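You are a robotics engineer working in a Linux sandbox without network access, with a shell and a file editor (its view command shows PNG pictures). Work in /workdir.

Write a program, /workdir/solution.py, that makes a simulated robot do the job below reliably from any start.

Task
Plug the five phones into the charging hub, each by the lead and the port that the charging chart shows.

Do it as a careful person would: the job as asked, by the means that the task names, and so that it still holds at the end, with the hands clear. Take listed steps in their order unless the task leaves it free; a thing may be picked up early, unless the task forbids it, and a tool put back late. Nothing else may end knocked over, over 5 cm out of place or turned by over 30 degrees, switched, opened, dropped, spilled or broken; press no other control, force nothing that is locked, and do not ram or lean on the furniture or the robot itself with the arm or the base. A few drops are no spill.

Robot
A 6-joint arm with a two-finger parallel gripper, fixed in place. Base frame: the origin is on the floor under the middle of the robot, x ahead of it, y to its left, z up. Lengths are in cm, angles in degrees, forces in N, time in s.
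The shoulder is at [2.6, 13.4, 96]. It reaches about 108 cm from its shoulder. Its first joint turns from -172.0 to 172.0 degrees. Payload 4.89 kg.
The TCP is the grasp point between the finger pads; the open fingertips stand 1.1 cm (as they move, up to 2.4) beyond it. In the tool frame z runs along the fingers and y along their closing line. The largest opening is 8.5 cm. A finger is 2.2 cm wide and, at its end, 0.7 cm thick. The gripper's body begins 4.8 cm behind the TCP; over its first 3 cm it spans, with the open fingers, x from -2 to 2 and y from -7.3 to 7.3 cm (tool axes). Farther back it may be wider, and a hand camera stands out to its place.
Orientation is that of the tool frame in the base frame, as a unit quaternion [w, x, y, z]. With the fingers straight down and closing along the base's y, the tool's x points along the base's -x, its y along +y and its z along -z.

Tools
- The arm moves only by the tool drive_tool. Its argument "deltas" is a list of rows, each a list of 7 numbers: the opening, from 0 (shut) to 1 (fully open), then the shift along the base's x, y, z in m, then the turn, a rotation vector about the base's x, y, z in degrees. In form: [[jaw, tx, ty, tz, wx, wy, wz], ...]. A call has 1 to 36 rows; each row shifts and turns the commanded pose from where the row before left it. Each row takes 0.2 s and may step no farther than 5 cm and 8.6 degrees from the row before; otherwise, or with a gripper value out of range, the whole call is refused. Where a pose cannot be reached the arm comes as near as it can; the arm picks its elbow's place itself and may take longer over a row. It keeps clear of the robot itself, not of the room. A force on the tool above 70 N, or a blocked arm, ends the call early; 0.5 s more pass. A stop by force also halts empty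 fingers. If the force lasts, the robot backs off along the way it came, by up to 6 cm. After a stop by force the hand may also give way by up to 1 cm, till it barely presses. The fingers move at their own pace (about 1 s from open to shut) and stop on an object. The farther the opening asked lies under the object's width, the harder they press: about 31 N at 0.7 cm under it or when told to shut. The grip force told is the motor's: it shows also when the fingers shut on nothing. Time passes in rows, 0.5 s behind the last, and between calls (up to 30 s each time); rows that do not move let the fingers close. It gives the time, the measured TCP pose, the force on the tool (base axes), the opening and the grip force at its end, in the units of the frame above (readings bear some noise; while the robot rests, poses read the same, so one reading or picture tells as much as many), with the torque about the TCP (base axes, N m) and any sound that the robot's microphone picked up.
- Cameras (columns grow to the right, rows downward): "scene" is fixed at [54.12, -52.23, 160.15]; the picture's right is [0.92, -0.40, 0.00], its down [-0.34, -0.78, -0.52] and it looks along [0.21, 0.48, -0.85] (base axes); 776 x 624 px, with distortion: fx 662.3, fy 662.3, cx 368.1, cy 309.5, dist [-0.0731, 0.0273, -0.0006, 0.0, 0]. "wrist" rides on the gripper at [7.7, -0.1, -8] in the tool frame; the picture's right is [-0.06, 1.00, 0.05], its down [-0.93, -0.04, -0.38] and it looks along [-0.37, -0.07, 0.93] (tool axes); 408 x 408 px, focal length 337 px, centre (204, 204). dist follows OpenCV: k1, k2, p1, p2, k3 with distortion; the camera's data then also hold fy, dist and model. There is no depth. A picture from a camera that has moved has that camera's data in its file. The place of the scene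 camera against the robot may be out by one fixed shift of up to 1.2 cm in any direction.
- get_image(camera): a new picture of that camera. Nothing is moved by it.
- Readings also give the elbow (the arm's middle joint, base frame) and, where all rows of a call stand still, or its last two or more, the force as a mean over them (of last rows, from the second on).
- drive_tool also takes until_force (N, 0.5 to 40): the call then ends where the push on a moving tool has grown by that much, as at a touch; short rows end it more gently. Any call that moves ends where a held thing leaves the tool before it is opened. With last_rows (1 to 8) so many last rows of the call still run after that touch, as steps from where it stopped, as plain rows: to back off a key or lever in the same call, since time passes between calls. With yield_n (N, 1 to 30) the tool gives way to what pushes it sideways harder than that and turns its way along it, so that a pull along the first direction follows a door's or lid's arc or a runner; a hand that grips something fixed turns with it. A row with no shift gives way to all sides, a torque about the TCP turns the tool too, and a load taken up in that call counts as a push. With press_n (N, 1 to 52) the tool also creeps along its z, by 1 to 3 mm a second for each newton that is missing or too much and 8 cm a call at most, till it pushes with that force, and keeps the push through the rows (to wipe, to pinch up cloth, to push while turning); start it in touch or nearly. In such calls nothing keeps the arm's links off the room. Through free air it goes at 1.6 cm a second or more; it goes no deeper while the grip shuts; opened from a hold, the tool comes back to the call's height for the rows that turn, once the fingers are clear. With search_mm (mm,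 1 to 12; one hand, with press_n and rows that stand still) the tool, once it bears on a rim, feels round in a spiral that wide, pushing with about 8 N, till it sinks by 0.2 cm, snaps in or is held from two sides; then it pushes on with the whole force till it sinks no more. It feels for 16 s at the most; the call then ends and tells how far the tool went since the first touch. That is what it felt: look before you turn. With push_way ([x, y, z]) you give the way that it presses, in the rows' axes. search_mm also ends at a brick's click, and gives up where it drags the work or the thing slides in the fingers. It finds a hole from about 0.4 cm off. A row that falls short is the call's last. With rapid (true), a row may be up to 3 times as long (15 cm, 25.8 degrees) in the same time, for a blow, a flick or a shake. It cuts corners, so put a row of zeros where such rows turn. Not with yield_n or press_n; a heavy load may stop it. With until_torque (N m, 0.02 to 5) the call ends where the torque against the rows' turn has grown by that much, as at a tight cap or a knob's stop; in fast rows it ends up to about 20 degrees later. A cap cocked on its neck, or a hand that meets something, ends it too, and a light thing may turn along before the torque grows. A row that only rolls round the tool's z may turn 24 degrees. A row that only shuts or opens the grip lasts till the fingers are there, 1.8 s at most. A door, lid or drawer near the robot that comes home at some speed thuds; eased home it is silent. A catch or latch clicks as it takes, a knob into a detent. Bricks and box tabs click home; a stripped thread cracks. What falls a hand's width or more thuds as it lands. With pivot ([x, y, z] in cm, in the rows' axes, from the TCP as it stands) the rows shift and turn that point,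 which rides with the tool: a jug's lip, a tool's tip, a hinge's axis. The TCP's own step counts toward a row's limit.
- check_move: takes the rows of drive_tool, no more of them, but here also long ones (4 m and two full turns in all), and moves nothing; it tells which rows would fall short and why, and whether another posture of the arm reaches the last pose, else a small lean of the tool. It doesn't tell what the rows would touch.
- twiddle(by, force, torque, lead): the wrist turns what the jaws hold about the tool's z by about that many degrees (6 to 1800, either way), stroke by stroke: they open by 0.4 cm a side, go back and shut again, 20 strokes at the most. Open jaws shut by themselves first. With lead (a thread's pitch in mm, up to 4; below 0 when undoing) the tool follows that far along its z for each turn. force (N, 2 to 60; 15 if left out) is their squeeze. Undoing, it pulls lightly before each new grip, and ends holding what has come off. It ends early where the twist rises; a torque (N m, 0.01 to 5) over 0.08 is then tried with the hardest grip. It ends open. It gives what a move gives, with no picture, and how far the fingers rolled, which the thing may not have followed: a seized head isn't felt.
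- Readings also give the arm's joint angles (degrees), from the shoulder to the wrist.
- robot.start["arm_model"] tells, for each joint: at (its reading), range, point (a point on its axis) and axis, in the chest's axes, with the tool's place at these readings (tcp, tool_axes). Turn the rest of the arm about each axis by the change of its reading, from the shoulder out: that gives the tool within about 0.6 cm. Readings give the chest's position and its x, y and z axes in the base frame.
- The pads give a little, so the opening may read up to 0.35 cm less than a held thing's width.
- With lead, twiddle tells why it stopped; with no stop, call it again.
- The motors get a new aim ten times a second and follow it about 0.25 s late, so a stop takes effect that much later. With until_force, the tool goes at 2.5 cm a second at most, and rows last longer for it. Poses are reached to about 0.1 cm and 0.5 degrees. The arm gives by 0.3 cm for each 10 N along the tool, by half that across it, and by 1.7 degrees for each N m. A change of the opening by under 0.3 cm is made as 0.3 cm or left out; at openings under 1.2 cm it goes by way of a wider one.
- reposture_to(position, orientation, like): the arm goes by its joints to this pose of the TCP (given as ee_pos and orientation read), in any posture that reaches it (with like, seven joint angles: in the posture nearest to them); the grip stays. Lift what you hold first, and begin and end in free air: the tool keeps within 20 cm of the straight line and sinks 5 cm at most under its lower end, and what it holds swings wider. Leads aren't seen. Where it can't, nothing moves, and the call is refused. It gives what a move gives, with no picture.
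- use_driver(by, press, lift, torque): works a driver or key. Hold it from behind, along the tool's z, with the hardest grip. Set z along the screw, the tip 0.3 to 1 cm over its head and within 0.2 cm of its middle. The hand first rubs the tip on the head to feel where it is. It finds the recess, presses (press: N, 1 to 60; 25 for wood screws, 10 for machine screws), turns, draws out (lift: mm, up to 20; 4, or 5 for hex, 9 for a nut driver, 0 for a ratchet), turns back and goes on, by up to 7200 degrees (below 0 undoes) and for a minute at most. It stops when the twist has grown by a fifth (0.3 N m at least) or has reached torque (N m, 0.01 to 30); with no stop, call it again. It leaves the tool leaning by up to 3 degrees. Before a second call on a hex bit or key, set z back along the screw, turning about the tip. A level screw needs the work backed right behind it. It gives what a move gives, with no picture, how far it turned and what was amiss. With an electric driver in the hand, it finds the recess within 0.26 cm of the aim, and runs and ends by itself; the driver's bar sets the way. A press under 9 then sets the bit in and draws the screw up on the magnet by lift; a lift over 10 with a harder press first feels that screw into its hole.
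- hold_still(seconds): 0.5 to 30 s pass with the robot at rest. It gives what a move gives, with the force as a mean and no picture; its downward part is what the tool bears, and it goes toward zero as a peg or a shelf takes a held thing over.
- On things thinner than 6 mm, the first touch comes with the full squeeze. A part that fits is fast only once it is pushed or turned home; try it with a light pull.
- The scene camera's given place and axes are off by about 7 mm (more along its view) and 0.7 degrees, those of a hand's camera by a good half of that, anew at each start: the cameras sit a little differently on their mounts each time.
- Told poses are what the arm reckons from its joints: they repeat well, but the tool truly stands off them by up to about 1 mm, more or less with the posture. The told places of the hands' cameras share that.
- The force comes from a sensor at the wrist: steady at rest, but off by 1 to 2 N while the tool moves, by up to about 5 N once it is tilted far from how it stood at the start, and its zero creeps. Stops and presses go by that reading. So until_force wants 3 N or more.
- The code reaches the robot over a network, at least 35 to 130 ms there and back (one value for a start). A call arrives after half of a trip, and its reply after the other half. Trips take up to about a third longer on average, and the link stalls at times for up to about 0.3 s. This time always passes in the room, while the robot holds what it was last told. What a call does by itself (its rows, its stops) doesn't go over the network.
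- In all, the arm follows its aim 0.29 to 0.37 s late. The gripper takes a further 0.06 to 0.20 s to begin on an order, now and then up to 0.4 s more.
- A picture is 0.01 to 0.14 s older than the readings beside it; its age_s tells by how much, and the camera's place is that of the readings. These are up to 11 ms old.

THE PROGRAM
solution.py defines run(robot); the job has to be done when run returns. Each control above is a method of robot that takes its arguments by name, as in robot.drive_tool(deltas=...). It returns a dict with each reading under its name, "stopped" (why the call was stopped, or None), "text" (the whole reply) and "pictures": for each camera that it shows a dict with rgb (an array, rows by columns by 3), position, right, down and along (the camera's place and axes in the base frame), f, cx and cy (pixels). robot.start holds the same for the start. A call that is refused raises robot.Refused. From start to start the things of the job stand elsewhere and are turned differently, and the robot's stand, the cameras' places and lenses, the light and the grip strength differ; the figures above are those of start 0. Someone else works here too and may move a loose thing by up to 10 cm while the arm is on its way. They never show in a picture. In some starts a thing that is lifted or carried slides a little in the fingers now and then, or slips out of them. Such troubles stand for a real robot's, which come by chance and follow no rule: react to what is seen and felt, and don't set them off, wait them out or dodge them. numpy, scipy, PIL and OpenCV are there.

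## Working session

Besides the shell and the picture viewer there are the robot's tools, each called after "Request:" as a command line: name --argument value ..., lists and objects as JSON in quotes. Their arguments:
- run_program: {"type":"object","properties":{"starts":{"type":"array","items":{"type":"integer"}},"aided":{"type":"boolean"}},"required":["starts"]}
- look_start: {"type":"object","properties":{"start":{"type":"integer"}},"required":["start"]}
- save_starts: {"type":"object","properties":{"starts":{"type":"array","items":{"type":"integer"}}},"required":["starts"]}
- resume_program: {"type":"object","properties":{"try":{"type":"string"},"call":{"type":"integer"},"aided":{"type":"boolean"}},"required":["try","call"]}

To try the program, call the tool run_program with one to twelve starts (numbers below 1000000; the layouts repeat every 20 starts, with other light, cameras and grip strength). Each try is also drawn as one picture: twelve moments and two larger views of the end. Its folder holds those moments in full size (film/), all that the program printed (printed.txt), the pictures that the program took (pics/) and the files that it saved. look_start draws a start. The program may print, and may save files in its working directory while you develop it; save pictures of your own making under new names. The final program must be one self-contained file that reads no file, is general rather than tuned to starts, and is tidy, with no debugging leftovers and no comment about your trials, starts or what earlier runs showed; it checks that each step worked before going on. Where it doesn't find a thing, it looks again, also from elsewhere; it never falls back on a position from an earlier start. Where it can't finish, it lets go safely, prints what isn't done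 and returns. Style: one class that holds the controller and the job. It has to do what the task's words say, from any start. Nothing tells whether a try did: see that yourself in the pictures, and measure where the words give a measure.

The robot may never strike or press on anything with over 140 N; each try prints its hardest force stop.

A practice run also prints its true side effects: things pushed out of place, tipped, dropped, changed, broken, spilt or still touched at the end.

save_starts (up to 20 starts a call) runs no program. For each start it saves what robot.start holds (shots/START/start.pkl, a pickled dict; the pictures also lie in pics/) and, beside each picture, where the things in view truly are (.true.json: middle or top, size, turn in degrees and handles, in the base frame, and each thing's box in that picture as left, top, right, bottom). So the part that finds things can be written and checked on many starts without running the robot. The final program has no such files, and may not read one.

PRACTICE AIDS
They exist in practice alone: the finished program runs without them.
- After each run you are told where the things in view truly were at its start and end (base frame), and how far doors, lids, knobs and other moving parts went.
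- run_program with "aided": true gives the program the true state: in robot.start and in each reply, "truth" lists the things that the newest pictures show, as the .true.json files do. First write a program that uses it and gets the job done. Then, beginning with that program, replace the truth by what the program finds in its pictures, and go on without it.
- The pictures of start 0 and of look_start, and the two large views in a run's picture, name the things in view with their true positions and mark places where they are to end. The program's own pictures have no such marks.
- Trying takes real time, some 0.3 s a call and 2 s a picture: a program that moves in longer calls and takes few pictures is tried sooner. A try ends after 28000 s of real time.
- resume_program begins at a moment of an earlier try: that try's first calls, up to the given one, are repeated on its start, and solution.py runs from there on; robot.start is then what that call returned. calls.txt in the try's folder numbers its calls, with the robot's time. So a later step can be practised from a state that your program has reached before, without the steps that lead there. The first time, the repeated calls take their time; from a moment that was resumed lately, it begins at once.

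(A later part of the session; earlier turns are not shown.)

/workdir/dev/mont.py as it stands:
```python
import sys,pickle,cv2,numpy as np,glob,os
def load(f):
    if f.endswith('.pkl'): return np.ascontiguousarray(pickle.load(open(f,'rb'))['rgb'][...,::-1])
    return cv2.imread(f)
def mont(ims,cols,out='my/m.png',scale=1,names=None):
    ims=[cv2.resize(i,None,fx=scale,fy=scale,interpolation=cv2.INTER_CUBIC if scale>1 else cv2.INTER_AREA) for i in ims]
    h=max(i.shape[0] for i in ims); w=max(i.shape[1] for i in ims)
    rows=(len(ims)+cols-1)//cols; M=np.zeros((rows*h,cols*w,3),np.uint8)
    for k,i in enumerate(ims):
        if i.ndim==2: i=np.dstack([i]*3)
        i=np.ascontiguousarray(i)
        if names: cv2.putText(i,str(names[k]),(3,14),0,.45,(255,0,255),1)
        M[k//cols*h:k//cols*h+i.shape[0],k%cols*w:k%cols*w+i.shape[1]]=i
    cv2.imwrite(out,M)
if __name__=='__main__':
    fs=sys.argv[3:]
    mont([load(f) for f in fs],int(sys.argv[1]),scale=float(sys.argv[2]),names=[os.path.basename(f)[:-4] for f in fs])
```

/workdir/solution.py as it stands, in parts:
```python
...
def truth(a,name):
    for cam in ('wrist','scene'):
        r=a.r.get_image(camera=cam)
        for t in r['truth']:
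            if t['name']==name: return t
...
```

View /workdir/my/m.png

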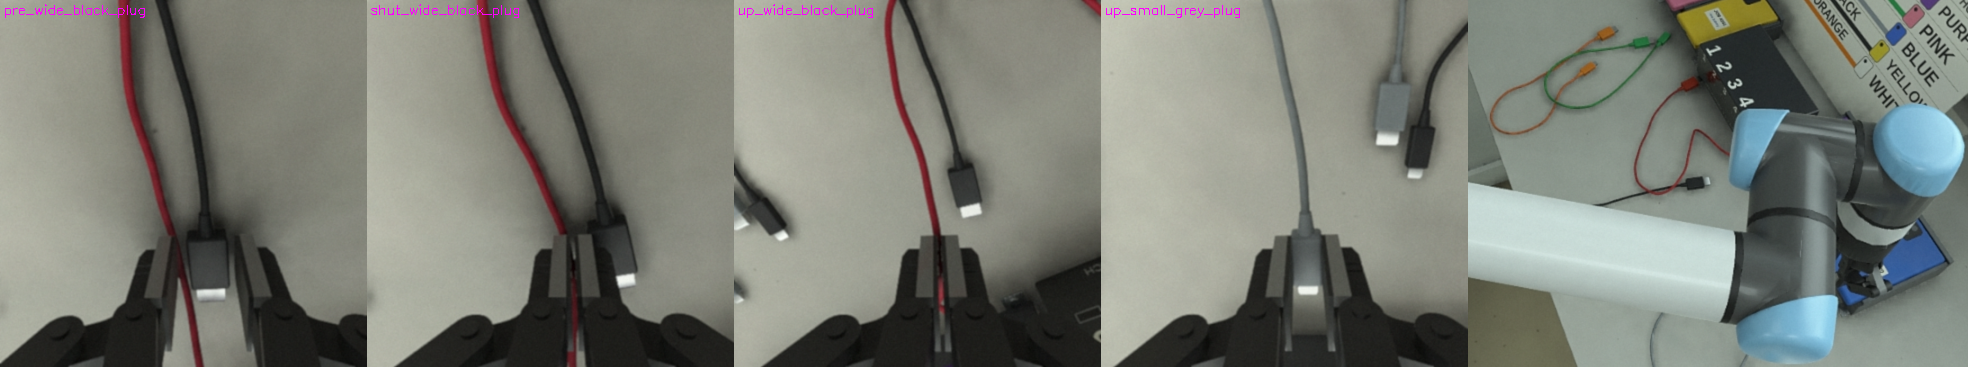

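```bash
cd /workdir; mkdir -p src; cat > src/00_head.py <<'EOF'
"""Plugs five phones into a charging hub, by the leads and ports that the chart shows.

Lengths are in cm, angles in degrees, forces in N, all in the robot's base frame.
A pose of the tool is a position and a turn (yaw, pitch, roll); with no turn the
fingers point down and the hand camera looks ahead from behind them.
"""
import itertools
from types import SimpleNamespace as Record

import cv2
import numpy as np
from scipy import ndimage
from scipy.optimize import least_squares, linear_sum_assignment
from scipy.spatial.transform import Rotation

COUNT = 5
UP = np.array([0.0, 0.0, 1.0])
FINGERS_DOWN = np.diag([-1.0, 1.0, -1.0])

FULL_OPENING = 8.5
FINGER_REACH = 2.4          # from the TCP to the fingertips, at small openings
FINGER_HALF_WIDTH = 1.1

HUB_RIM = (1.4, 0.65)       # the bright rim round a port of the hub
PHONE_HOLE = (0.94, 0.36)   # the dark port of a phone
PORT_HEIGHT = 4.2           # of the hub's ports over its foot
EOF
cat > src/10_geometry.py <<'EOF'


# ---------------------------------------------------------------- geometry

def heading(yaw):
    return np.array([np.cos(np.radians(yaw)), np.sin(np.radians(yaw)), 0.0])


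def bearing(vector):
    return float(np.degrees(np.arctan2(vector[1], vector[0])))


def wrap(angle):
    return (angle + 180.0) % 360.0 - 180.0


def axes_of(turn):
    """Columns ahead, left and up for a turn; a positive pitch raises the nose."""
    return Rotation.from_euler("ZXY", [turn[0], turn[2], -turn[1]], degrees=True).as_matrix()


def turn_of(axes):
    yaw, roll, dip = Rotation.from_matrix(axes).as_euler("ZXY", degrees=True)
    return np.array([yaw, -dip, roll])


def steps(half, step):
    return np.arange(-round(half / step), round(half / step) + 1) * step


def lattice(origin, along, us, across, vs):
    """Points of a plane, with `us` along the columns and `vs` down the rows."""
    return origin + us[None, :, None] * along + vs[:, None, None] * across


def project(view, points):
    local = (np.asarray(points) - view.position) @ view.axes.T
    return local[..., :2] / np.maximum(local[..., 2:], 0.5) * view.focal + view.centre


def ray(view, pixels):
    flat = (np.asarray(pixels, float) - view.centre) / view.focal
    way = np.concatenate([flat, np.ones(flat.shape[:-1] + (1,))], -1) @ view.axes
    return way / np.linalg.norm(way, axis=-1, keepdims=True)


def on_level(view, pixels, height):
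    way = ray(view, pixels)
    return view.position + way * (height - view.position[2]) / np.minimum(way[..., 2:], -1e-3)


def triangulate(sightings):
    """The point nearest to the rays of (view, pixel) pairs, and its largest miss."""
    across = [np.eye(3) - np.outer(ray(v, px), ray(v, px)) for v, px in sightings]
    places = [view.position for view, _ in sightings]
    point = np.linalg.lstsq(sum(across), sum(a @ p for a, p in zip(across, places)), rcond=None)[0]
    return point, max(np.linalg.norm(a @ (point - p)) for a, p in zip(across, places))


def sample(view, points, image=None):
    """An image of the view (its colours if left out) at a 2-D array of points."""
    pixels = project(view, points).astype(np.float32)
    return cv2.remap(view.rgb if image is None else image, pixels[..., 0], pixels[..., 1],
                     cv2.INTER_LINEAR, borderMode=cv2.BORDER_REPLICATE)


def in_sight(view, points):
    pixels = np.rint(project(view, points)).astype(int)
    rows, columns = view.clear.shape
    return view.clear[np.clip(pixels[..., 1], 0, rows - 1), np.clip(pixels[..., 0], 0, columns - 1)]


def remounted(view, error):
    """The view with its camera shifted and turned by six numbers in its own axes."""
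    return Record(**{**vars(view), "position": view.position + error[:3] @ view.axes,
                     "axes": Rotation.from_rotvec(error[3:]).as_matrix() @ view.axes})


def vertex(before, at, after):
    """Offset of the top of a parabola through three equally spaced values."""
    return np.clip(0.5 * (before - after) / np.minimum(before - 2 * at + after, -1e-9), -1, 1)


def disc(radius):
    return cv2.getStructuringElement(cv2.MORPH_ELLIPSE, (2 * int(radius) + 1,) * 2)


def peaks(scores, least, apart):
    """Rows and columns of the local maxima over `least`."""
    return np.argwhere((scores > least) & (scores >= ndimage.maximum_filter(scores, apart)))


def chroma(rgb):
    """A colour's hue and saturation as a complex number, of length 0 to 1."""
    rgb = np.asarray(rgb, np.float32)
    red, green, blue = rgb[..., 0], rgb[..., 1], rgb[..., 2]
    return (red - (green + blue) / 2 + 0.866j * (green - blue)) / np.maximum(rgb.max(-1), 1e-3)
EOF
cat > src/20_station.py <<'EOF'


# ---------------------------------------------------------------- phones, ports and chart

def colour_patches(view):
    """Broad patches of one strong colour that lie wholly in the picture."""
    smooth = cv2.GaussianBlur(view.rgb, (0, 0), 1.0)
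    tint = chroma(smooth / np.percentile(smooth[view.clear], 70, axis=0))
    change = np.hypot(*(np.abs(part) for part in np.gradient(tint)))
    strong = (np.abs(tint) > 0.2) & (change < 0.05) & (smooth.max(-1) > 45)
    labels, count = ndimage.label(cv2.morphologyEx(strong.astype(np.uint8), cv2.MORPH_OPEN, disc(3)))
    patches = []
    for label in range(1, count + 1):
        inside = labels == label
        if inside.sum() < 300 or not view.clear[cv2.dilate(inside.astype(np.uint8), disc(3)) > 0].all():
            continue
        outline = cv2.convexHull(np.argwhere(inside)[:, ::-1].astype(np.float32))[:, 0]
        moments = cv2.moments(outline)
        patches.append(Record(view=view, outline=outline, tint=tint[inside].mean(),
                              middle=np.array([moments["m10"], moments["m01"]]) / moments["m00"]))
    return patches


def rough_phones(views):
    """Middles and lengths of the coloured, phone-sized patches that two views agree on."""
    phones = []
    for one, other in itertools.combinations(sum(map(colour_patches, views), []), 2):
        base = np.linalg.norm(one.view.position - other.view.position)
        if base < 5 or abs(np.angle(one.tint / other.tint, deg=True)) > 15:
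            continue
        middle, miss = triangulate([(one.view, one.middle), (other.view, other.middle)])
        if miss > 0.6 or middle[2] > one.view.position[2] - 10:
            continue
        outline = on_level(one.view, one.outline, middle[2])[:, :2].astype(np.float32)
        centre, sides, _ = cv2.minAreaRect(outline)
        if 5 < min(sides) < 9.5 and 12 < max(sides) < 19.5:
            phones.append(Record(middle=np.array([*centre, middle[2]]), length=max(sides), base=base))
    distinct = []
    for phone in sorted(phones, key=lambda p: -p.base):
        if all(np.linalg.norm(phone.middle - known.middle) > 6 for known in distinct):
            distinct.append(phone)
    level = np.median([phone.middle[2] for phone in distinct]) if distinct else 0
    return [phone for phone in distinct if abs(phone.middle[2] - level) < 2.5]


def port_scores(view, kind, middle, left, half_width, half_height, step):
    """How well a hub's or phone's port fits at the points of an upright plane."""
    size, margin = (HUB_RIM, 0.2) if kind == "hub" else (PHONE_HOLE, 0.14)
    us, vs = steps(size[0] / 2 + margin, step), steps(size[1] / 2 + margin, step)
    outside = np.maximum(np.abs(us)[None] - size[0] / 2, np.abs(vs)[:, None] - size[1] / 2)
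    pattern = np.exp(-(outside / 0.07) ** 2) if kind == "hub" else np.tanh(outside / 0.04)
    points = lattice(middle, left, steps(half_width + us[-1], step), UP, steps(half_height + vs[-1], step))
    colours = sample(view, points)
    grey = colours.min(-1) if kind == "hub" else colours.max(-1)
    scores = cv2.matchTemplate(grey - grey.mean(), pattern.astype(np.float32), cv2.TM_CCOEFF_NORMED)
    inner = np.s_[len(vs) // 2:-(len(vs) // 2), len(us) // 2:-(len(us) // 2)]
    seen = cv2.erode(in_sight(view, points).astype(np.uint8), np.ones(pattern.shape, np.uint8))
    return scores * seen[inner], points[inner]


def sight_port(views, kind, guess, left, slack):
    """(view, pixel) pairs for the port near a guessed place, and how well they fit."""
    sightings, fits, step = [], [], 0.025
    for view in views:
        if not in_sight(view, guess):
            continue
        scores, points = port_scores(view, kind, guess, left, slack, slack, step)
        row, column = np.add(np.unravel_index(scores[1:-1, 1:-1].argmax(), scores[1:-1, 1:-1].shape), 1)
        if scores[row, column] > 0.62 and scores[row - 1:row + 2, column - 1:column + 2].min() > 0:
            shift = vertex(*scores[row, column - 1:column + 2]) * left + vertex(*scores[row - 1:row + 2, column]) * UP
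            sightings.append((view, project(view, points[row, column] + step * shift)))
            fits.append(scores[row, column])
    return sightings, np.mean(fits) if fits else 0.0


def find_ports(views, kind, middle, left, half_width, half_height):
    """Places near an upright plane at which several views agree on a port, best first."""
    ahead, found = np.cross(left, UP), []
    for view in views:
        scores, points = port_scores(view, kind, middle, left, half_width, half_height, 0.04)
        for row, column in peaks(scores, 0.65, 15):
            sightings, fit = sight_port(views, kind, points[row, column], left, 1.3)
            if len(sightings) > 1:
                point, miss = triangulate(sightings)
                if miss < 0.15 and abs((point - middle) @ ahead) < 4:
                    found.append((fit, point))
    ports = []
    for _, point in sorted(found, key=lambda item: -item[0]):
        if all(np.linalg.norm(point - known) > 2 for known in ports):
            ports.append(point)
    return ports


def even_row(ports, left):
    """Five evenly spaced ports on one level, from left to right, or None."""
    for chosen in itertools.combinations(ports[:9], COUNT):
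        row = np.array(sorted(chosen, key=lambda point: -point @ left))
        gaps = np.diff(row, axis=0)
        if np.abs(gaps - gaps.mean(0)).max() < 0.4 and abs(gaps[:, 2].mean()) < 0.2:
            return row
    return None


def fit_mount(sightings, ports):
    """The hand camera's mounting error and the ports' places that explain all sightings."""
    def misfit(values):
        places = values[6:].reshape(-1, 3)
        misses = [project(remounted(view, values[:6]), place) - pixel
                  for place, seen in zip(places, sightings) for view, pixel in seen]
        return np.concatenate(misses + [values[:3] * 0.7, values[3:6] * 30])
    fit = least_squares(misfit, np.concatenate([np.zeros(6), np.ravel(ports)]), loss="soft_l1", f_scale=0.5)
    return fit.x[:6], fit.x[6:].reshape(-1, 3), float(np.abs(fit.fun[:-6]).mean())


def chart_rows(view, middle, left):
    """(bar colour, phone colour) of the chart's rows from the top, against its paper; or None."""
    back = axes_of((bearing(left) - 90, 60, 0))[:, 0]
    points = lattice(middle, -left, steps(24, 0.1), -back, steps(18, 0.1))
    picture, seen = sample(view, points), in_sight(view, points)
    paper = cv2.morphologyEx(cv2.GaussianBlur(picture, (0, 0), 1.2), cv2.MORPH_CLOSE, np.ones((21, 1), np.uint8))
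    inked = (((picture + 1) / (paper + 1)).min(-1) < 0.84) & seen
    long = np.zeros(inked.shape, np.uint8)
    for rise in range(-5, 6):
        stroke = cv2.line(np.zeros((11, 51), np.uint8), (0, 5 - rise), (50, 5 + rise), 1)
        long |= cv2.morphologyEx(cv2.erode(inked.astype(np.uint8), disc(1)), cv2.MORPH_OPEN, stroke | stroke[::-1, ::-1])
    labels, _ = ndimage.label(long)
    bars = []
    for label, (rows, columns) in enumerate(ndimage.find_objects(labels), 1):
        where = np.argwhere(labels == label)
        length = columns.stop - columns.start
        if 90 < length < 260 and len(where) / length < 12:
            bars.append(Record(line=np.polyfit(where[:, 1], where[:, 0], 1), first=columns.start,
                               last=columns.stop, row=(rows.start + rows.stop) / 2))
    for chosen in itertools.combinations(sorted(bars, key=lambda bar: bar.row), COUNT):
        gaps = np.diff([bar.row for bar in chosen])
        if gaps.min() > 20 and np.ptp(gaps) < 0.3 * gaps.mean() and np.ptp([bar.last for bar in chosen]) < 60:
            rows = [chart_row(picture, seen, bar, gaps.mean()) for bar in chosen]
            if all(rows):
                return rows
    return None


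def chart_row(picture, seen, bar, pitch):
    """The colours of one bar of the chart and of the phone drawn at its right end."""
    columns = np.arange((bar.first + bar.last) // 2, bar.last + int(pitch), dtype=np.float32)
    offsets = np.arange(-int(0.3 * pitch), int(0.3 * pitch) + 1)
    rows = (np.polyval(bar.line, columns)[None] + offsets[:, None]).astype(np.float32)
    strip = cv2.remap(picture, np.tile(columns, (len(offsets), 1)), rows, cv2.INTER_LINEAR)
    level = len(offsets) // 2
    paper = np.percentile(strip[:level // 2].reshape(-1, 3), 75, axis=0)
    strip = strip / paper
    colour = np.median(strip[level - 1:level + 2, :20].reshape(-1, 3), axis=0)
    line = strip[level - 1:level + 2].mean(0)
    changed = np.flatnonzero(np.linalg.norm(line[4:] - line[:-4], axis=1) > 0.2)
    if not len(changed):
        return None
    first, last = changed[0] + 4 + int(0.14 * pitch), changed[0] + 4 + int(0.42 * pitch)
    if last >= len(columns) or columns[last] >= seen.shape[1] or not seen[int(rows[level, last]), int(columns[last])]:
        return None
    return colour, np.median(strip[level // 3:level + 1, first:last].reshape(-1, 3), axis=0)


def pair_colours(wanted, present):
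    """For each wanted colour the index of its match, and the worst difference in tint."""
    def tint(colours):
        values = chroma(np.array(colours))
        return values / np.maximum(np.abs(values), 0.35)
    difference = np.abs(tint(wanted)[:, None] - tint(present)[None])
    rows, columns = linear_sum_assignment(difference)
    return columns, difference[rows, columns].max()
EOF
cat > src/50_motion.py <<'EOF'


# ---------------------------------------------------------------- the controller and the job

class ChargingJob:
    def __init__(self, robot):
        self.robot = robot
        self.reading = robot.start
        self.aim, self.turn = self.position, turn_of(self.hand)
        self.opening = FULL_OPENING
        self.snapped = False
        self.mount_error = np.zeros(6)
        self.eye = self.as_seen_from_hand(self.make_view(robot.start["pictures"]["wrist"]))
        self.origin = self.ahead = self.left = self.yaw = self.table = None
        self.leads, self.ends = [], []

    # ------------------------------------------------------------ moving

    @property
    def position(self):
        return np.array(self.reading["ee_pos"], float)

    @property
    def hand(self):
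        """The measured axes of the hand: ahead, left and up."""
        w, x, y, z = self.reading["orientation"]
        return Rotation.from_quat([x, y, z, w]).as_matrix() @ FINGERS_DOWN

    @property
    def force(self):
        return np.array(self.reading.get("mean force", self.reading["ft_force"]), float)

    def rows_to(self, place, turn, stride, swing=8.0):
        """Rows from the commanded pose to another, with turns that never wrap round."""
        count = int(np.ceil(max(1, np.linalg.norm(place - self.aim) / stride,
                                np.abs(turn - self.turn).sum() / swing)))
        axes = [axes_of(between) for between in np.linspace(self.turn, turn, count + 1)]
        return [[self.opening / FULL_OPENING, *((place - self.aim) / count / 100).tolist(),
                 *Rotation.from_matrix(after @ before.T).as_rotvec(degrees=True).tolist()]
                for before, after in zip(axes, axes[1:])]

    def move(self, place=None, turn=None, opening=None, stride=4.5, rest=0, **limits):
        """Drives straight to a pose; tells whether nothing stopped or hindered the arm."""
        place = self.aim if place is None else np.array(place, float)
        turn = self.turn if turn is None else np.array(turn, float)
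        if opening is not None:
            self.opening = float(np.clip(opening, 0, FULL_OPENING))
        rows = self.rows_to(place, turn, stride) + [[self.opening / FULL_OPENING] + [0.0] * 6] * rest
        for first in range(0, len(rows), 36):
            self.reading = self.robot.drive_tool(deltas=rows[first:first + 36], **limits)
            self.snapped |= any(word in str(self.reading.get("heard")) for word in ("snap", "click"))
            if self.reading["stopped"]:
                break
        give = 0.04 * np.linalg.norm(self.force)
        twist = wrap(turn_of(self.hand) - turn)
        arrived = (not self.reading["stopped"] and np.linalg.norm(self.position - place) < 0.4 + give
                   and np.abs(twist).max() < 1.5 + 2 * give)
        self.aim, self.turn = (place, turn) if arrived else (self.position, self.measured_turn())
        return arrived

    def measured_turn(self):
        turn = turn_of(self.hand)
        turn[0] = self.unwound(turn[0], self.position)
        return turn

    @staticmethod
    def unwound(yaw, place):
        """The same yaw, counted from the middle of the last joint's range at that place."""
        middle = bearing(place) - 10
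        return middle + wrap(yaw - middle)

    def move_exactly(self, place, turn=None, stride=2.0):
        """Moves through free air and takes out what the arm misses its aim by."""
        if not self.move(place, turn, stride=stride, rest=1):
            return False
        place, turn = self.aim, self.turn
        for _ in range(3):
            miss, twist = place - self.position, wrap(turn - turn_of(self.hand))
            if np.abs(miss).max() < 0.035 and np.abs(twist).max() < 0.5:
                break
            if not self.move(place + 0.8 * miss, turn + 0.8 * twist, rest=1):
                return False
            self.aim, self.turn = place, turn
        return True

    def reaches(self, place, turn):
        """Whether the arm gets to a pose with a little to spare."""
        farther = place + 1.5 * heading(bearing(place))
        rows = self.rows_to(farther, np.array(turn, float), 100.0, 45.0)
        try:
            return "would fall short" not in self.robot.check_move(deltas=rows)
        except self.robot.Refused:
            return False

    def travel(self, place, turn, opening=None):
        """Goes to a pose by way of a height that clears the hub and the leads."""
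        safe = self.table + FINGER_REACH + 9
        if self.aim[2] < safe - 0.5:
            self.move([*self.aim[:2], safe])
        if place[2] < safe - 0.5:
            self.move([*place[:2], safe], turn, opening)
        return self.move(place, turn, opening, rest=2)

    # ------------------------------------------------------------ looking

    def make_view(self, picture):
        rgb = np.asarray(picture["rgb"], np.float32)
        focal = np.array([picture["f"], picture.get("fy", picture["f"])], float)
        centre = np.array([picture["cx"], picture["cy"]], float)
        if picture.get("dist") is not None:
            lens = np.array([[focal[0], 0, centre[0]], [0, focal[1], centre[1]], [0, 0, 1]])
            rgb = cv2.undistort(rgb, lens, np.array(picture["dist"], float))
        axes = np.array([picture["right"], picture["down"], picture["along"]], float)
        return remounted(Record(rgb=rgb, focal=focal, centre=centre, axes=axes, clear=None,
                                position=np.array(picture["position"], float)), self.mount_error)

    def as_seen_from_hand(self, view):
        """The view with its camera's place and axes told in the hand's frame."""
        return Record(**{**vars(view), "position": (view.position - self.position) @ self.hand,
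                         "axes": view.axes @ self.hand})

    def look(self):
        """A picture from the hand camera, with a mask of where the fingers leave it clear."""
        view = self.make_view(self.robot.get_image(camera="wrist")["pictures"]["wrist"])
        clear = np.zeros(view.rgb.shape[:2], np.uint8)
        clear[2:-2, 2:-2] = 1
        half = self.reading["grip_width"] / 2
        tip = FINGER_REACH - 1.25 * (2 * half / FULL_OPENING) ** 3
        for side in (-1, 1):
            for box in ([(-1.2, 1.2), (half - 0.1, half + 0.9), (-tip - 0.1, 3)],
                        [(-1.2, 1.2), (half, half + 1.7), (0.7 - tip, 3)],
                        [(-2, 2), (half, 7.5), (3.2 - tip, 5)]):
                corners = project(self.eye, np.array(list(itertools.product(*box))) * [1, side, 1])
                cv2.fillConvexPoly(clear, cv2.convexHull(corners.astype(np.int32)), 0)
        view.clear = clear > 0
        return view

    def look_at(self, target, distance, tilt, yaw=0.0, roll=0.0, lean=None):
        """Looks at a point along a line `tilt` from the vertical, or flatter if out of reach.

        The point shows `lean` from the fingers' direction, by default in the picture's middle.
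        """
        if lean is None:
            lean = np.degrees(np.arctan2(self.eye.axes[2, 0], -self.eye.axes[2, 2]))
        sight = np.array([np.sin(np.radians(lean)), self.eye.axes[2, 1], -np.cos(np.radians(lean))])
        for flatter in range(0, 42, 6):
            turn = (self.yaw + yaw, tilt + flatter - lean, roll)
            place = target - axes_of(turn) @ (self.eye.position + distance * sight)
            if self.reaches(place, turn):
                break
        self.travel(place, turn, FULL_OPENING)
        return self.look()
EOF
cat > src/60_setup.py <<'EOF'

    # ------------------------------------------------------------ learning the station

    def set_front(self, origin, along):
        """Fixes the line of the ports' faces by a point on it and its direction."""
        self.yaw = wrap(2 * bearing(along) - 180) / 2
        self.origin, self.ahead, self.left = origin, heading(self.yaw), heading(self.yaw + 90)
        self.table = origin[2] - PORT_HEIGHT

    def find_row(self):
        """Finds the row of phones from above; gives how far it runs to either side."""
        height, views = max(self.aim[2], 105.0), []
        for pitch, yaw in ((30, 0), (20, -25), (20, 25), (5, 0)):
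            for side in sorted((-14, 0, 14), key=lambda y: -y * np.sign(self.aim[1])):
                self.move((52, side, height), (yaw, pitch, 0), FULL_OPENING, rest=2)
                views.append(self.look())
            phones = rough_phones(views)
            middles = np.array([phone.middle for phone in phones])
            if len(phones) < 3:
                continue
            offsets = middles - middles.mean(0)
            self.set_front(middles.mean(0), np.linalg.svd(offsets[:, :2])[2][0])
            if np.abs(offsets @ self.ahead).max() < 3:
                self.origin = self.origin - self.ahead * np.median([phone.length for phone in phones]) / 2
                return (offsets @ self.left).min(), (offsets @ self.left).max()
        raise RuntimeError("the phones were not found")

    def scan_row(self, right, left, distance, tilt):
        """Overlapping pictures of the row's front."""
        sides = np.linspace(right, left, int((left - right) / 6.5) + 2)
        if (self.aim - self.origin) @ self.left > sides.mean():
            sides = sides[::-1]
        return [self.look_at(self.origin + side * self.left, distance, tilt, lean=20) for side in sides]

    def calibrate(self, hub):
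        """Looks at the hub's ports from many sides to learn how the hand camera really sits."""
        views, eyes = [], []
        for distance, tilt, yaw, roll in ((24, 55, 0, 0), (19, 65, 0, 0), (20, 55, 30, 0), (20, 42, 20, -20),
                                          (20, 55, 0, -25), (20, 38, 0, 0), (20, 55, 0, 25), (20, 42, -20, 20),
                                          (20, 55, -30, 0), (17, 50, 0, 0)):
            views.append(self.look_at(hub.mean(0), distance, tilt, yaw, roll, lean=22))
            eyes.append(self.as_seen_from_hand(views[-1]))
        error, hub, misfit = fit_mount([sight_port(views, "hub", port, self.left, 1.0)[0] for port in hub], hub)
        if misfit > 0.6 or np.linalg.norm(error[:3]) > 2:
            return None
        self.mount_error = self.mount_error + error
        self.eye.position = np.mean([eye.position for eye in eyes], axis=0)
        self.eye.axes = np.mean([eye.axes for eye in eyes], axis=0)
        self.eye = remounted(self.eye, error)
        self.set_front(hub.mean(0), hub[0] - hub[-1])
        return hub, error

    def find_station(self):
        """The hub's ports from 1 to 5, the phones' ports, and the phones' colours."""
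        right, left = self.find_row()
        limits = np.array([self.origin + right * self.left, self.origin + left * self.left])
        for distance, tilt, beyond in ((21, 55, 3), (19, 64, 9), (23, 48, 10)):
            right, left = (limits - self.origin) @ self.left
            views = self.scan_row(right - beyond, left + beyond, distance, tilt)
            hub = even_row(find_ports(views, "hub", self.origin, self.left, 50, 3.5), self.left)
            result = None if hub is None else self.calibrate(hub)
            if result is None:
                continue
            hub, error = result
            views = [remounted(view, error) for view in views]
            ports = [port for port in find_ports(views, "phone", self.origin, self.left, 55, 1.2)
                     if np.linalg.norm(hub - port, axis=1).min() > 4 and abs(port[2] - self.origin[2]) < 0.8]
            if len(ports) >= COUNT:
                return hub, ports[:COUNT], [self.phone_colour(views, port) for port in ports[:COUNT]]
        raise RuntimeError("the ports of the hub and the phones were not all found")

    def phone_colour(self, views, port):
        """The colour of the phone round a port, against that of the table before it."""
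        view = min(views, key=lambda v: abs((v.position - port) @ self.left))
        face = lattice(port, self.left, np.r_[-2.5:-0.9:0.2, 1.0:2.6:0.2], UP, steps(0.2, 0.1))
        table = lattice(port - PORT_HEIGHT * UP - 5 * self.ahead, self.left, steps(6, 0.5), self.ahead, steps(2, 0.5))
        return np.median(sample(view, face), axis=(0, 1)) / np.median(sample(view, table), axis=(0, 1))

    def read_chart(self, phone_colours):
        """For each port of the hub, the colour of its lead and the index of its phone."""
        for side, distance, tilt in ((0, 44, 62), (0, 52, 70), (8, 46, 55), (-8, 46, 55), (16, 52, 62), (-16, 52, 62)):
            middle = self.origin + 25 * self.ahead + side * self.left + 7 * UP
            rows = chart_rows(self.look_at(middle, distance, tilt, lean=20), middle, self.left)
            if rows:
                phones, difference = pair_colours([phone for _, phone in rows], phone_colours)
                if difference < 0.7:
                    return [lead for lead, _ in rows], phones
        raise RuntimeError("the charging chart could not be read")
EOF
cat > dev/collect.py <<'EOF'


import pickle, time, traceback
np.set_printoptions(precision=2, suppress=True, linewidth=200)
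def pack(v): return Record(**{**{k:x for k,x in vars(v).items() if k in ('rgb','focal','centre','axes','clear','position')}, 'rgb': v.rgb.astype(np.uint8)})
class Dev(ChargingJob):
    log=[]; tag=''
    def look(self):
        v=super().look(); self.log.append((self.tag,pack(v))); return v
def run(robot):
    j=Dev(robot); j.log=[]; out={}
    try:
        j.tag='station'; hub,ports,cols=j.find_station(); out.update(hub=hub,ports=ports,cols=cols)
        print('t',j.reading['time'],'origin',j.origin,'yaw %.2f'%j.yaw,'mount',j.mount_error, 'n',len(j.log))
        print((np.array(sorted(ports,key=lambda p:p[1]))-j.origin)@axes_of((j.yaw,0,0)))
        j.tag='chart'
        try:
            leads,phones=j.read_chart(cols); out.update(leads=leads,phones=phones)
            print(np.array(leads).ravel(),[round((ports[k]-j.origin)@j.left) for k in phones])
        except RuntimeError as e: print(e)
        j.tag='survey'; truth={}
        for side in (30,14,-2,-18,-34):
            j.look_at(j.origin-PORT_HEIGHT*UP-15*j.ahead+side*j.left,38,0,lean=17)
            for t in robot.get_image(camera='wrist')['truth']: truth[t['name']]=t
        out['truth']=truth
        for t in sorted([t for t in truth.values() if 'plug' in t['name']],key=lambda t:t['centre'][1]):
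            j.tag=t['name']
            for tilt,roll in ((8,-24),(0,0),(8,24),(32,0)): j.look_at(np.array(t['centre']),23,tilt,0,roll,lean=19)
    except Exception: traceback.print_exc()
    out.update(log=j.log,origin=j.origin,yaw=j.yaw,eye=pack(j.eye),mount=j.mount_error)
    pickle.dump(out,open('data.pkl','wb'))
EOF
cat > build.sh <<'EOF'
#!/bin/bash
# usage: build.sh [dev tail file]
cd /workdir; cat src/*.py $1 > solution.py; python3 -m py_compile solution.py; wc -l solution.py
EOF
chmod +x build.sh; ./build.sh dev/collect.py
```

```text
564 solution.py
```

Request:
run_program --starts '[1,6]' --aided true

```text
start 1: the program ran to its end; ended at 127 s after 186 calls; force stops 0; side effects: none; picture: runs/007_start1/film.png
truly, at the start (base frame, cm): red lead middle [52.6, -23.9, 73.2]; wide red plug middle [61.3, -16.6, 73.5], turned -59.0 degrees; small red plug middle [65.2, -17.7, 73.4], turned -56.0 degrees; green lead middle [59.2, -0.1, 73.2]; wide green plug middle [73.2, 0.3, 73.5], turned -73.0 degrees; small green plug middle [69.5, -5.1, 73.4], turned -116.0 degrees; grey lead middle [53.4, -37.0, 73.2]; wide grey plug middle [65.7, -35.3, 73.5], turned -78.0 degrees; small grey plug middle [64.8, -43.3, 73.4], turned -133.0 degrees; black lead middle [51.8, -33.6, 73.3]; wide black plug middle [60.0, -27.6, 73.5], turned -95.0 degrees; small black plug middle [64.6, -27.5, 73.4], turned -50.0 degrees; orange lead middle [49.5, 12.1, 73.2]; wide orange plug middle [64.2, 18.3, 73.5], turned -72.0 degrees; small orange plug middle [59.3, 5.4, 73.4], turned -90.0 degrees
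truly, at the end (base frame, cm): red lead middle [52.6, -23.9, 73.2]; wide red plug middle [61.3, -16.6, 73.5], turned -59.0 degrees; small red plug middle [65.2, -17.7, 73.4], turned -56.0 degrees; green lead middle [59.2, -0.1, 73.2]; wide green plug middle [73.2, 0.3, 73.5], turned -73.0 degrees; small green plug middle [69.5, -5.1, 73.4], turned -116.0 degrees; grey lead middle [53.4, -37.0, 73.2]; wide grey plug middle [65.7, -35.3, 73.5], turned -78.0 degrees; small grey plug middle [64.8, -43.3, 73.4], turned -133.0 degrees; black lead middle [51.8, -33.6, 73.3]; wide black plug middle [60.0, -27.6, 73.5], turned -95.0 degrees; small black plug middle [64.6, -27.5, 73.4], turned -50.0 degrees; orange lead middle [49.5, 12.1, 73.2]; wide orange plug middle [64.2, 18.3, 73.5], turned -72.0 degrees; small orange plug middle [59.3, 5.4, 73.4], turned -90.0 degrees; yellow phone middle [83.3, 1.3, 77.4], turned -95.0 degrees
Traceback (most recent call last):
  File "solution.py", line 546, in run
    j.tag='station'; hub,ports,cols=j.find_station(); out.update(hub=hub,ports=ports,cols=cols)
                                    ~~~~~~~~~~~~~~^^
  File "solution.py", line 515, in find_station
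    raise RuntimeError("the ports of the hub and the phones were not all found")
RuntimeError: the ports of the hub and the phones were not all found

start 6: the program ran to its end; ended at 28 s after 24 calls; force stops 0; side effects: none; picture: runs/007_start6/film.png
truly, at the start (base frame, cm): red lead middle [66.3, -16.1, 73.7]; wide red plug middle [77.8, -9.4, 73.9], turned -74.0 degrees; small red plug middle [79.2, -15.9, 73.8], turned -74.0 degrees; green lead middle [68.3, -4.8, 73.6]; wide green plug middle [78.0, -1.8, 73.9], turned -111.0 degrees; small green plug middle [82.8, -7.0, 73.8], turned -99.0 degrees; grey lead middle [63.6, -39.9, 73.6]; wide grey plug middle [77.4, -36.1, 73.9], turned -102.0 degrees; small grey plug middle [74.0, -48.6, 73.8], turned -87.0 degrees; black lead middle [58.1, -23.6, 73.7]; wide black plug middle [71.0, -22.1, 73.9], turned -98.0 degrees; small black plug middle [70.4, -28.5, 73.8], turned -98.0 degrees; orange lead middle [66.9, 13.8, 73.6]; wide orange plug middle [77.1, 20.1, 73.9], turned -92.0 degrees; small orange plug middle [80.8, 11.7, 73.8], turned -100.0 degrees
truly, at the end (base frame, cm): red lead middle [66.3, -16.1, 73.7]; wide red plug middle [77.8, -9.4, 73.9], turned -74.0 degrees; small red plug middle [79.2, -15.9, 73.8], turned -74.0 degrees; green lead middle [68.3, -4.8, 73.6]; wide green plug middle [78.0, -1.8, 73.9], turned -111.0 degrees; small green plug middle [82.8, -7.0, 73.8], turned -99.0 degrees; grey lead middle [63.6, -39.9, 73.6]; wide grey plug middle [77.4, -36.1, 73.9], turned -102.0 degrees; small grey plug middle [74.0, -48.6, 73.8], turned -87.0 degrees; black lead middle [58.1, -23.6, 73.7]; wide black plug middle [71.0, -22.1, 73.9], turned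 -98.0 degrees; small black plug middle [70.4, -28.5, 73.8], turned -98.0 degrees; orange lead middle [66.9, 13.8, 73.6]; wide orange plug middle [77.1, 20.1, 73.9], turned -92.0 degrees; small orange plug middle [80.8, 11.7, 73.8], turned -100.0 degrees
Traceback (most recent call last):
  File "solution.py", line 546, in run
    j.tag='station'; hub,ports,cols=j.find_station(); out.update(hub=hub,ports=ports,cols=cols)
                                    ~~~~~~~~~~~~~~^^
  File "solution.py", line 500, in find_station
    right, left = self.find_row()
                  ~~~~~~~~~~~~~^^
  File "solution.py", line 471, in find_row
    raise RuntimeError("the phones were not found")
RuntimeError: the phones were not found
```

```bash
cd /workdir; du -sh runs/*; df -h . | tail -1
```

```text
17M	runs/002_start0
28M	runs/003_start0
23M	runs/004_start0
19M	runs/005_start0
24M	runs/006_start0
60M	runs/007_start1
15M	runs/007_start6
/dev/vda        252G  1.6G   80G   2% /
```

```bash
cd /workdir; cat > dev/lib.py <<'EOF'
import sys,glob,pickle,time
sys.path.insert(0,'/workdir/dev')
from mont import mont
exec(compile(''.join(open(f).read() for f in sorted(glob.glob('/workdir/src/*.py'))),'/workdir/solution.py','exec'))
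np.set_printoptions(precision=2,suppress=True,linewidth=200)
def load(d):
    D=pickle.load(open(glob.glob(f'/workdir/runs/{d}')[-1]+'/data.pkl','rb'))
    return Record(**D)
def V(D,tag):
    return [Record(**{**vars(v),'rgb':v.rgb.astype(np.float32)}) for t,v in D.log if t==tag]
def bgr(x): return np.ascontiguousarray(np.clip(x,0,255).astype(np.uint8)[...,::-1]) if x.ndim==3 else np.clip(x,0,255).astype(np.uint8)
def show(v):
    im=bgr(v.rgb); cs,_=cv2.findContours(v.clear.astype(np.uint8),cv2.RETR_LIST,cv2.CHAIN_APPROX_NONE); cv2.drawContours(im,cs,-1,(0,255,255),1); return im
EOF
cat > dev/t1.py <<'EOF'
from lib import *
ims=[]
for d in ('007_start1','007_start6'):
    vs=V(load(d),'station')
    for v in vs[:3]:
        im=show(v)
        for p in colour_patches(v): cv2.polylines(im,[p.outline.astype(np.int32)],True,(0,255,0),1)
        ims.append(im)
    ims.append(show(vs[7]))
    print(rough_phones(vs[:3]))
mont(ims,4,scale=.9)
EOF
python3 dev/t1.py
```

```text
[namespace(middle=array([82.85,  1.29, 77.22]), length=15.716943740844727, base=np.float64(27.950030411432472)), namespace(middle=array([83.75, 10.13, 76.95]), length=16.18299102783203, base=np.float64(13.970017895478874))]
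[namespace(middle=array([96.43, 10.73, 78.15]), length=16.3262882232666, base=np.float64(14.010035688748264))]
```

View /workdir/my/m.png

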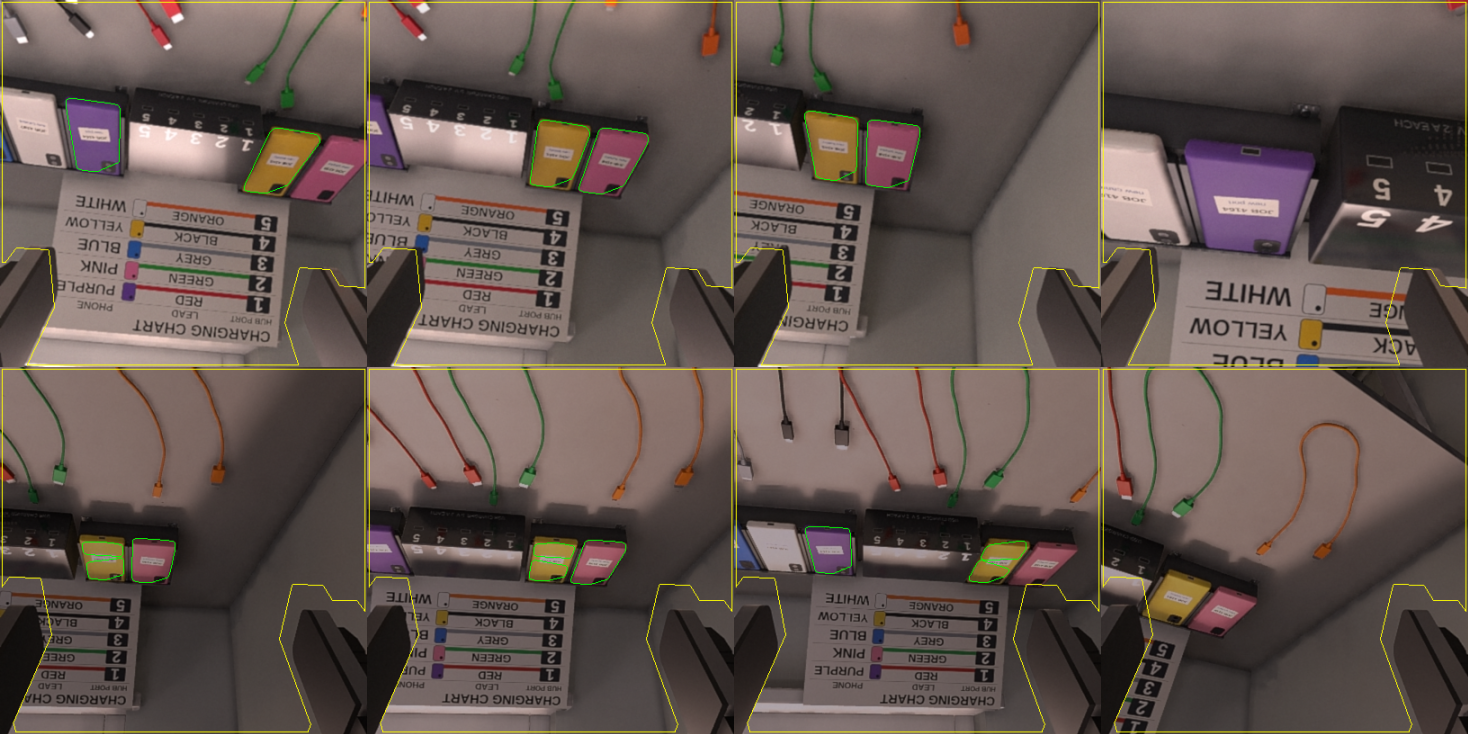

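```bash
cd /workdir; cat > dev/ed.py <<'EOF'
import re,glob
def put(code):
    """replace the def with the same name (same indentation) in src/"""
    code=code.strip('\n')+'\n'
    ind,name=re.match(r'(?: *@\w+\n)?( *)def (\w+)',code).groups()
    for f in sorted(glob.glob('/workdir/src/*.py')):
        s=open(f).read()
        m=re.search(rf'^(?:{ind}@\w+\n)?{ind}def {name}\(.*?\n(?=\n*(?:^ {{0,{len(ind)}}}\S|\Z))',s,re.S|re.M)
        if m: open(f,'w').write(s[:m.start()]+code+s[m.end():]); return
    raise SystemExit('not found '+name)
def drop(name,ind=''):
    for f in sorted(glob.glob('/workdir/src/*.py')):
        s=open(f).read()
        m=re.search(rf'\n+^(?:{ind}@\w+\n)?{ind}def {name}\(.*?\n(?=\n*(?:^ {{0,{len(ind)}}}\S|\Z))',s,re.S|re.M)
        if m: open(f,'w').write(s[:m.start()]+'\n'+s[m.end():]); return
    raise SystemExit('not found '+name)
def sub(a,b):
    hits=[f for f in glob.glob('/workdir/src/*.py') for _ in range(open(f).read().count(a))]
    if len(hits)!=1: raise SystemExit(f'{len(hits)} hits for {a!r}')
    s=open(hits[0]).read(); open(hits[0],'w').write(s.replace(a,b))
EOF
cat > /tmp/e.py <<'EOF'
import sys; sys.path.insert(0,'/workdir/dev')
from ed import *
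put('''
def colour_patches(view):
    """Broad patches of one strong colour that lie wholly in the picture."""
    smooth = cv2.GaussianBlur(view.rgb, (0, 0), 1.0)
    tint = chroma(smooth / np.percentile(smooth[view.clear], 70, axis=0))
    strong = (np.abs(tint) > 0.17) & (smooth.max(-1) > 35)
    inner = cv2.erode(view.clear.astype(np.uint8), disc(1)) > 0
    patches = []
    for hue in np.exp(1j * np.radians(np.arange(0, 360, 10))):
        band = ndimage.binary_fill_holes(strong & (np.abs(np.angle(tint / hue, deg=True)) < 22))
        labels, _ = ndimage.label(cv2.morphologyEx(band.astype(np.uint8), cv2.MORPH_OPEN, disc(4)))
        for label in np.flatnonzero(np.bincount(labels.ravel())[1:] > 300) + 1:
            inside = labels == label
            if inner[inside].all() and abs(np.angle(tint[inside].mean() / hue, deg=True)) < 7:
                outline = cv2.convexHull(np.argwhere(inside)[:, ::-1].astype(np.float32))[:, 0]
                moments = cv2.moments(outline)
                patches.append(Record(view=view, outline=outline, tint=tint[inside].mean(),
                                      middle=np.array([moments["m10"], moments["m01"]]) / moments["m00"]))
    return patches


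def as_phone(patch, level):
    """The middle and length of a patch if it has a phone's size at that level, else None."""
    outline = on_level(patch.view, patch.outline, level)[:, :2].astype(np.float32)
    centre, sides, _ = cv2.minAreaRect(outline)
    if 5.5 < min(sides) < 9.5 and 13 < max(sides) < 19.5:
        return Record(middle=np.array([*centre, level]), length=max(sides))
    return None
''')
put('''
def rough_phones(views):
    """The coloured phones, on the level at which views from two places agree on them."""
    patches, levels, phones = sum(map(colour_patches, views), []), [], []
    for one, other in itertools.combinations(patches, 2):
        if (np.linalg.norm(one.view.position - other.view.position) > 8
                and abs(np.angle(one.tint / other.tint, deg=True)) < 15):
            middle, miss = triangulate([(one.view, one.middle), (other.view, other.middle)])
            if miss < 0.8 and as_phone(one, middle[2]) and as_phone(other, middle[2]):
                levels.append(middle[2])
    for patch in patches if levels else []:
        phone = as_phone(patch, np.median(levels))
        if phone and all(np.linalg.norm(phone.middle - known.middle) > 6 for known in phones):
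            phones.append(phone)
    return phones
''')
put('''
    def find_row(self):
        """Finds the row of phones from above; gives the places of its outermost phones."""
        height, views = max(self.aim[2], 105.0), []
        for pitch, yaw in ((25, 0), (20, -20), (20, 20), (5, 0)):
            for side, pan in ((-15, -25), (-15, 5), (0, -15), (12, -15), (12, 10)):
                self.move((52, side, height), (yaw + pan, pitch, 0), FULL_OPENING, rest=2)
                views.append(self.look())
            phones = rough_phones(views)
            while len(phones) >= 3:
                middles = np.array([phone.middle for phone in phones])
                offsets = middles - middles.mean(0)
                self.set_front(middles.mean(0), np.linalg.svd(offsets[:, :2])[2][0])
                if np.abs(offsets @ self.ahead).max() < 2.5:
                    self.origin = self.origin - self.ahead * np.median([phone.length for phone in phones]) / 2
                    return middles[np.argsort(offsets @ self.left)[[0, -1]]]
                phones.pop(np.abs(offsets @ self.ahead).argmax())
        raise RuntimeError("the phones were not found")
''')
sub('''        right, left = self.find_row()
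        limits = np.array([self.origin + right * self.left, self.origin + left * self.left])
''','''        limits = self.find_row()
''')
EOF
python3 /tmp/e.py; cat > dev/t1.py <<'EOF'
from lib import *
for d in ('007_start1','007_start6'):
    D=load(d); vs=V(D,'station'); t=time.time()
    print(rough_phones(vs[:3]),time.time()-t)
D=load('007_start1'); vs=V(D,'station'); print(D.origin,D.yaw,D.mount,len(vs))
left=heading(D.yaw+90); t=time.time()
print(np.array([v.position for v in vs[6:16]]).T)
print(find_ports(vs[6:14],'hub',D.origin,left,50,3.5),time.time()-t)
print(find_ports(vs[6:14],'phone',D.origin,left,55,1.2),time.time()-t)
EOF
python3 dev/t1.py
```

```text
[namespace(middle=array([82.97,  1.48, 77.16]), length=16.95224952697754), namespace(middle=array([ 80.2 , -26.88,  77.16]), length=16.705780029296875), namespace(middle=array([83.59, 10.11, 77.16]), length=16.80489158630371)] 0.7226722240447998
[namespace(middle=array([95.49,  2.4 , 78.42]), length=16.97408676147461), namespace(middle=array([96.08, 10.73, 78.42]), length=16.736072540283203), namespace(middle=array([ 92.78, -26.43,  78.42]), length=16.385465621948242)] 0.6523985862731934
[ 74.24 -12.07  77.22] -4.487636952295034 [-0.52  0.44 -0.02  0.   -0.01  0.01] 64
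[[ 56.93  57.21  57.47  57.68  57.89  58.13  58.31  58.53  54.28  56.69]
 [-30.03 -23.76 -17.49 -11.23  -4.91   1.27   7.58  13.81 -11.46 -11.44]
 [ 88.24  88.22  88.26  88.2   88.22  88.22  88.23  88.23  90.5   84.75]]
[array([ 73.35, -18.73,  76.77]), array([ 73.99, -11.75,  76.73]), array([74.26, -8.27, 76.76]), array([ 73.68, -15.24,  76.77]), array([74.55, -4.78, 76.76])] 0.8340532779693604
[array([75.37,  2.3 , 76.92]), array([76.18, 10.97, 76.9 ]), array([ 72.96, -26.  ,  76.93]), array([74.94, -4.82, 76.48]), array([74.47, -8.35, 76.6 ]), array([ 73.73, -18.7 ,  76.49])] 1.3231885433197021
```

```bash
cd /workdir; cat > /tmp/e.py <<'EOF'
import sys; sys.path.insert(0,'/workdir/dev')
from ed import *
sub('''        limits = self.find_row()
        for distance, tilt, beyond in ((21, 55, 3), (19, 64, 9), (23, 48, 10)):
            right, left = (limits - self.origin) @ self.left
            views = self.scan_row(right - beyond, left + beyond, distance, tilt)
''','''        known = self.find_row()
        for distance, tilt, beyond in ((21, 55, 3), (19, 64, 8), (23, 48, 8)):
            sides = (known - self.origin) @ self.left
            views = self.scan_row(sides.min() - beyond, sides.max() + beyond, distance, tilt)
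''')
sub('''for port in ports[:COUNT]]
''','''for port in ports[:COUNT]]
            known = np.vstack([known, *ports])
''')
sub("return middles[np.argsort(offsets @ self.left)[[0, -1]]]","return middles")
sub("gives the places of its outermost phones","gives the middles of those that stand out")
EOF
python3 /tmp/e.py; ./build.sh dev/collect.py
```

```text
568 solution.py
```

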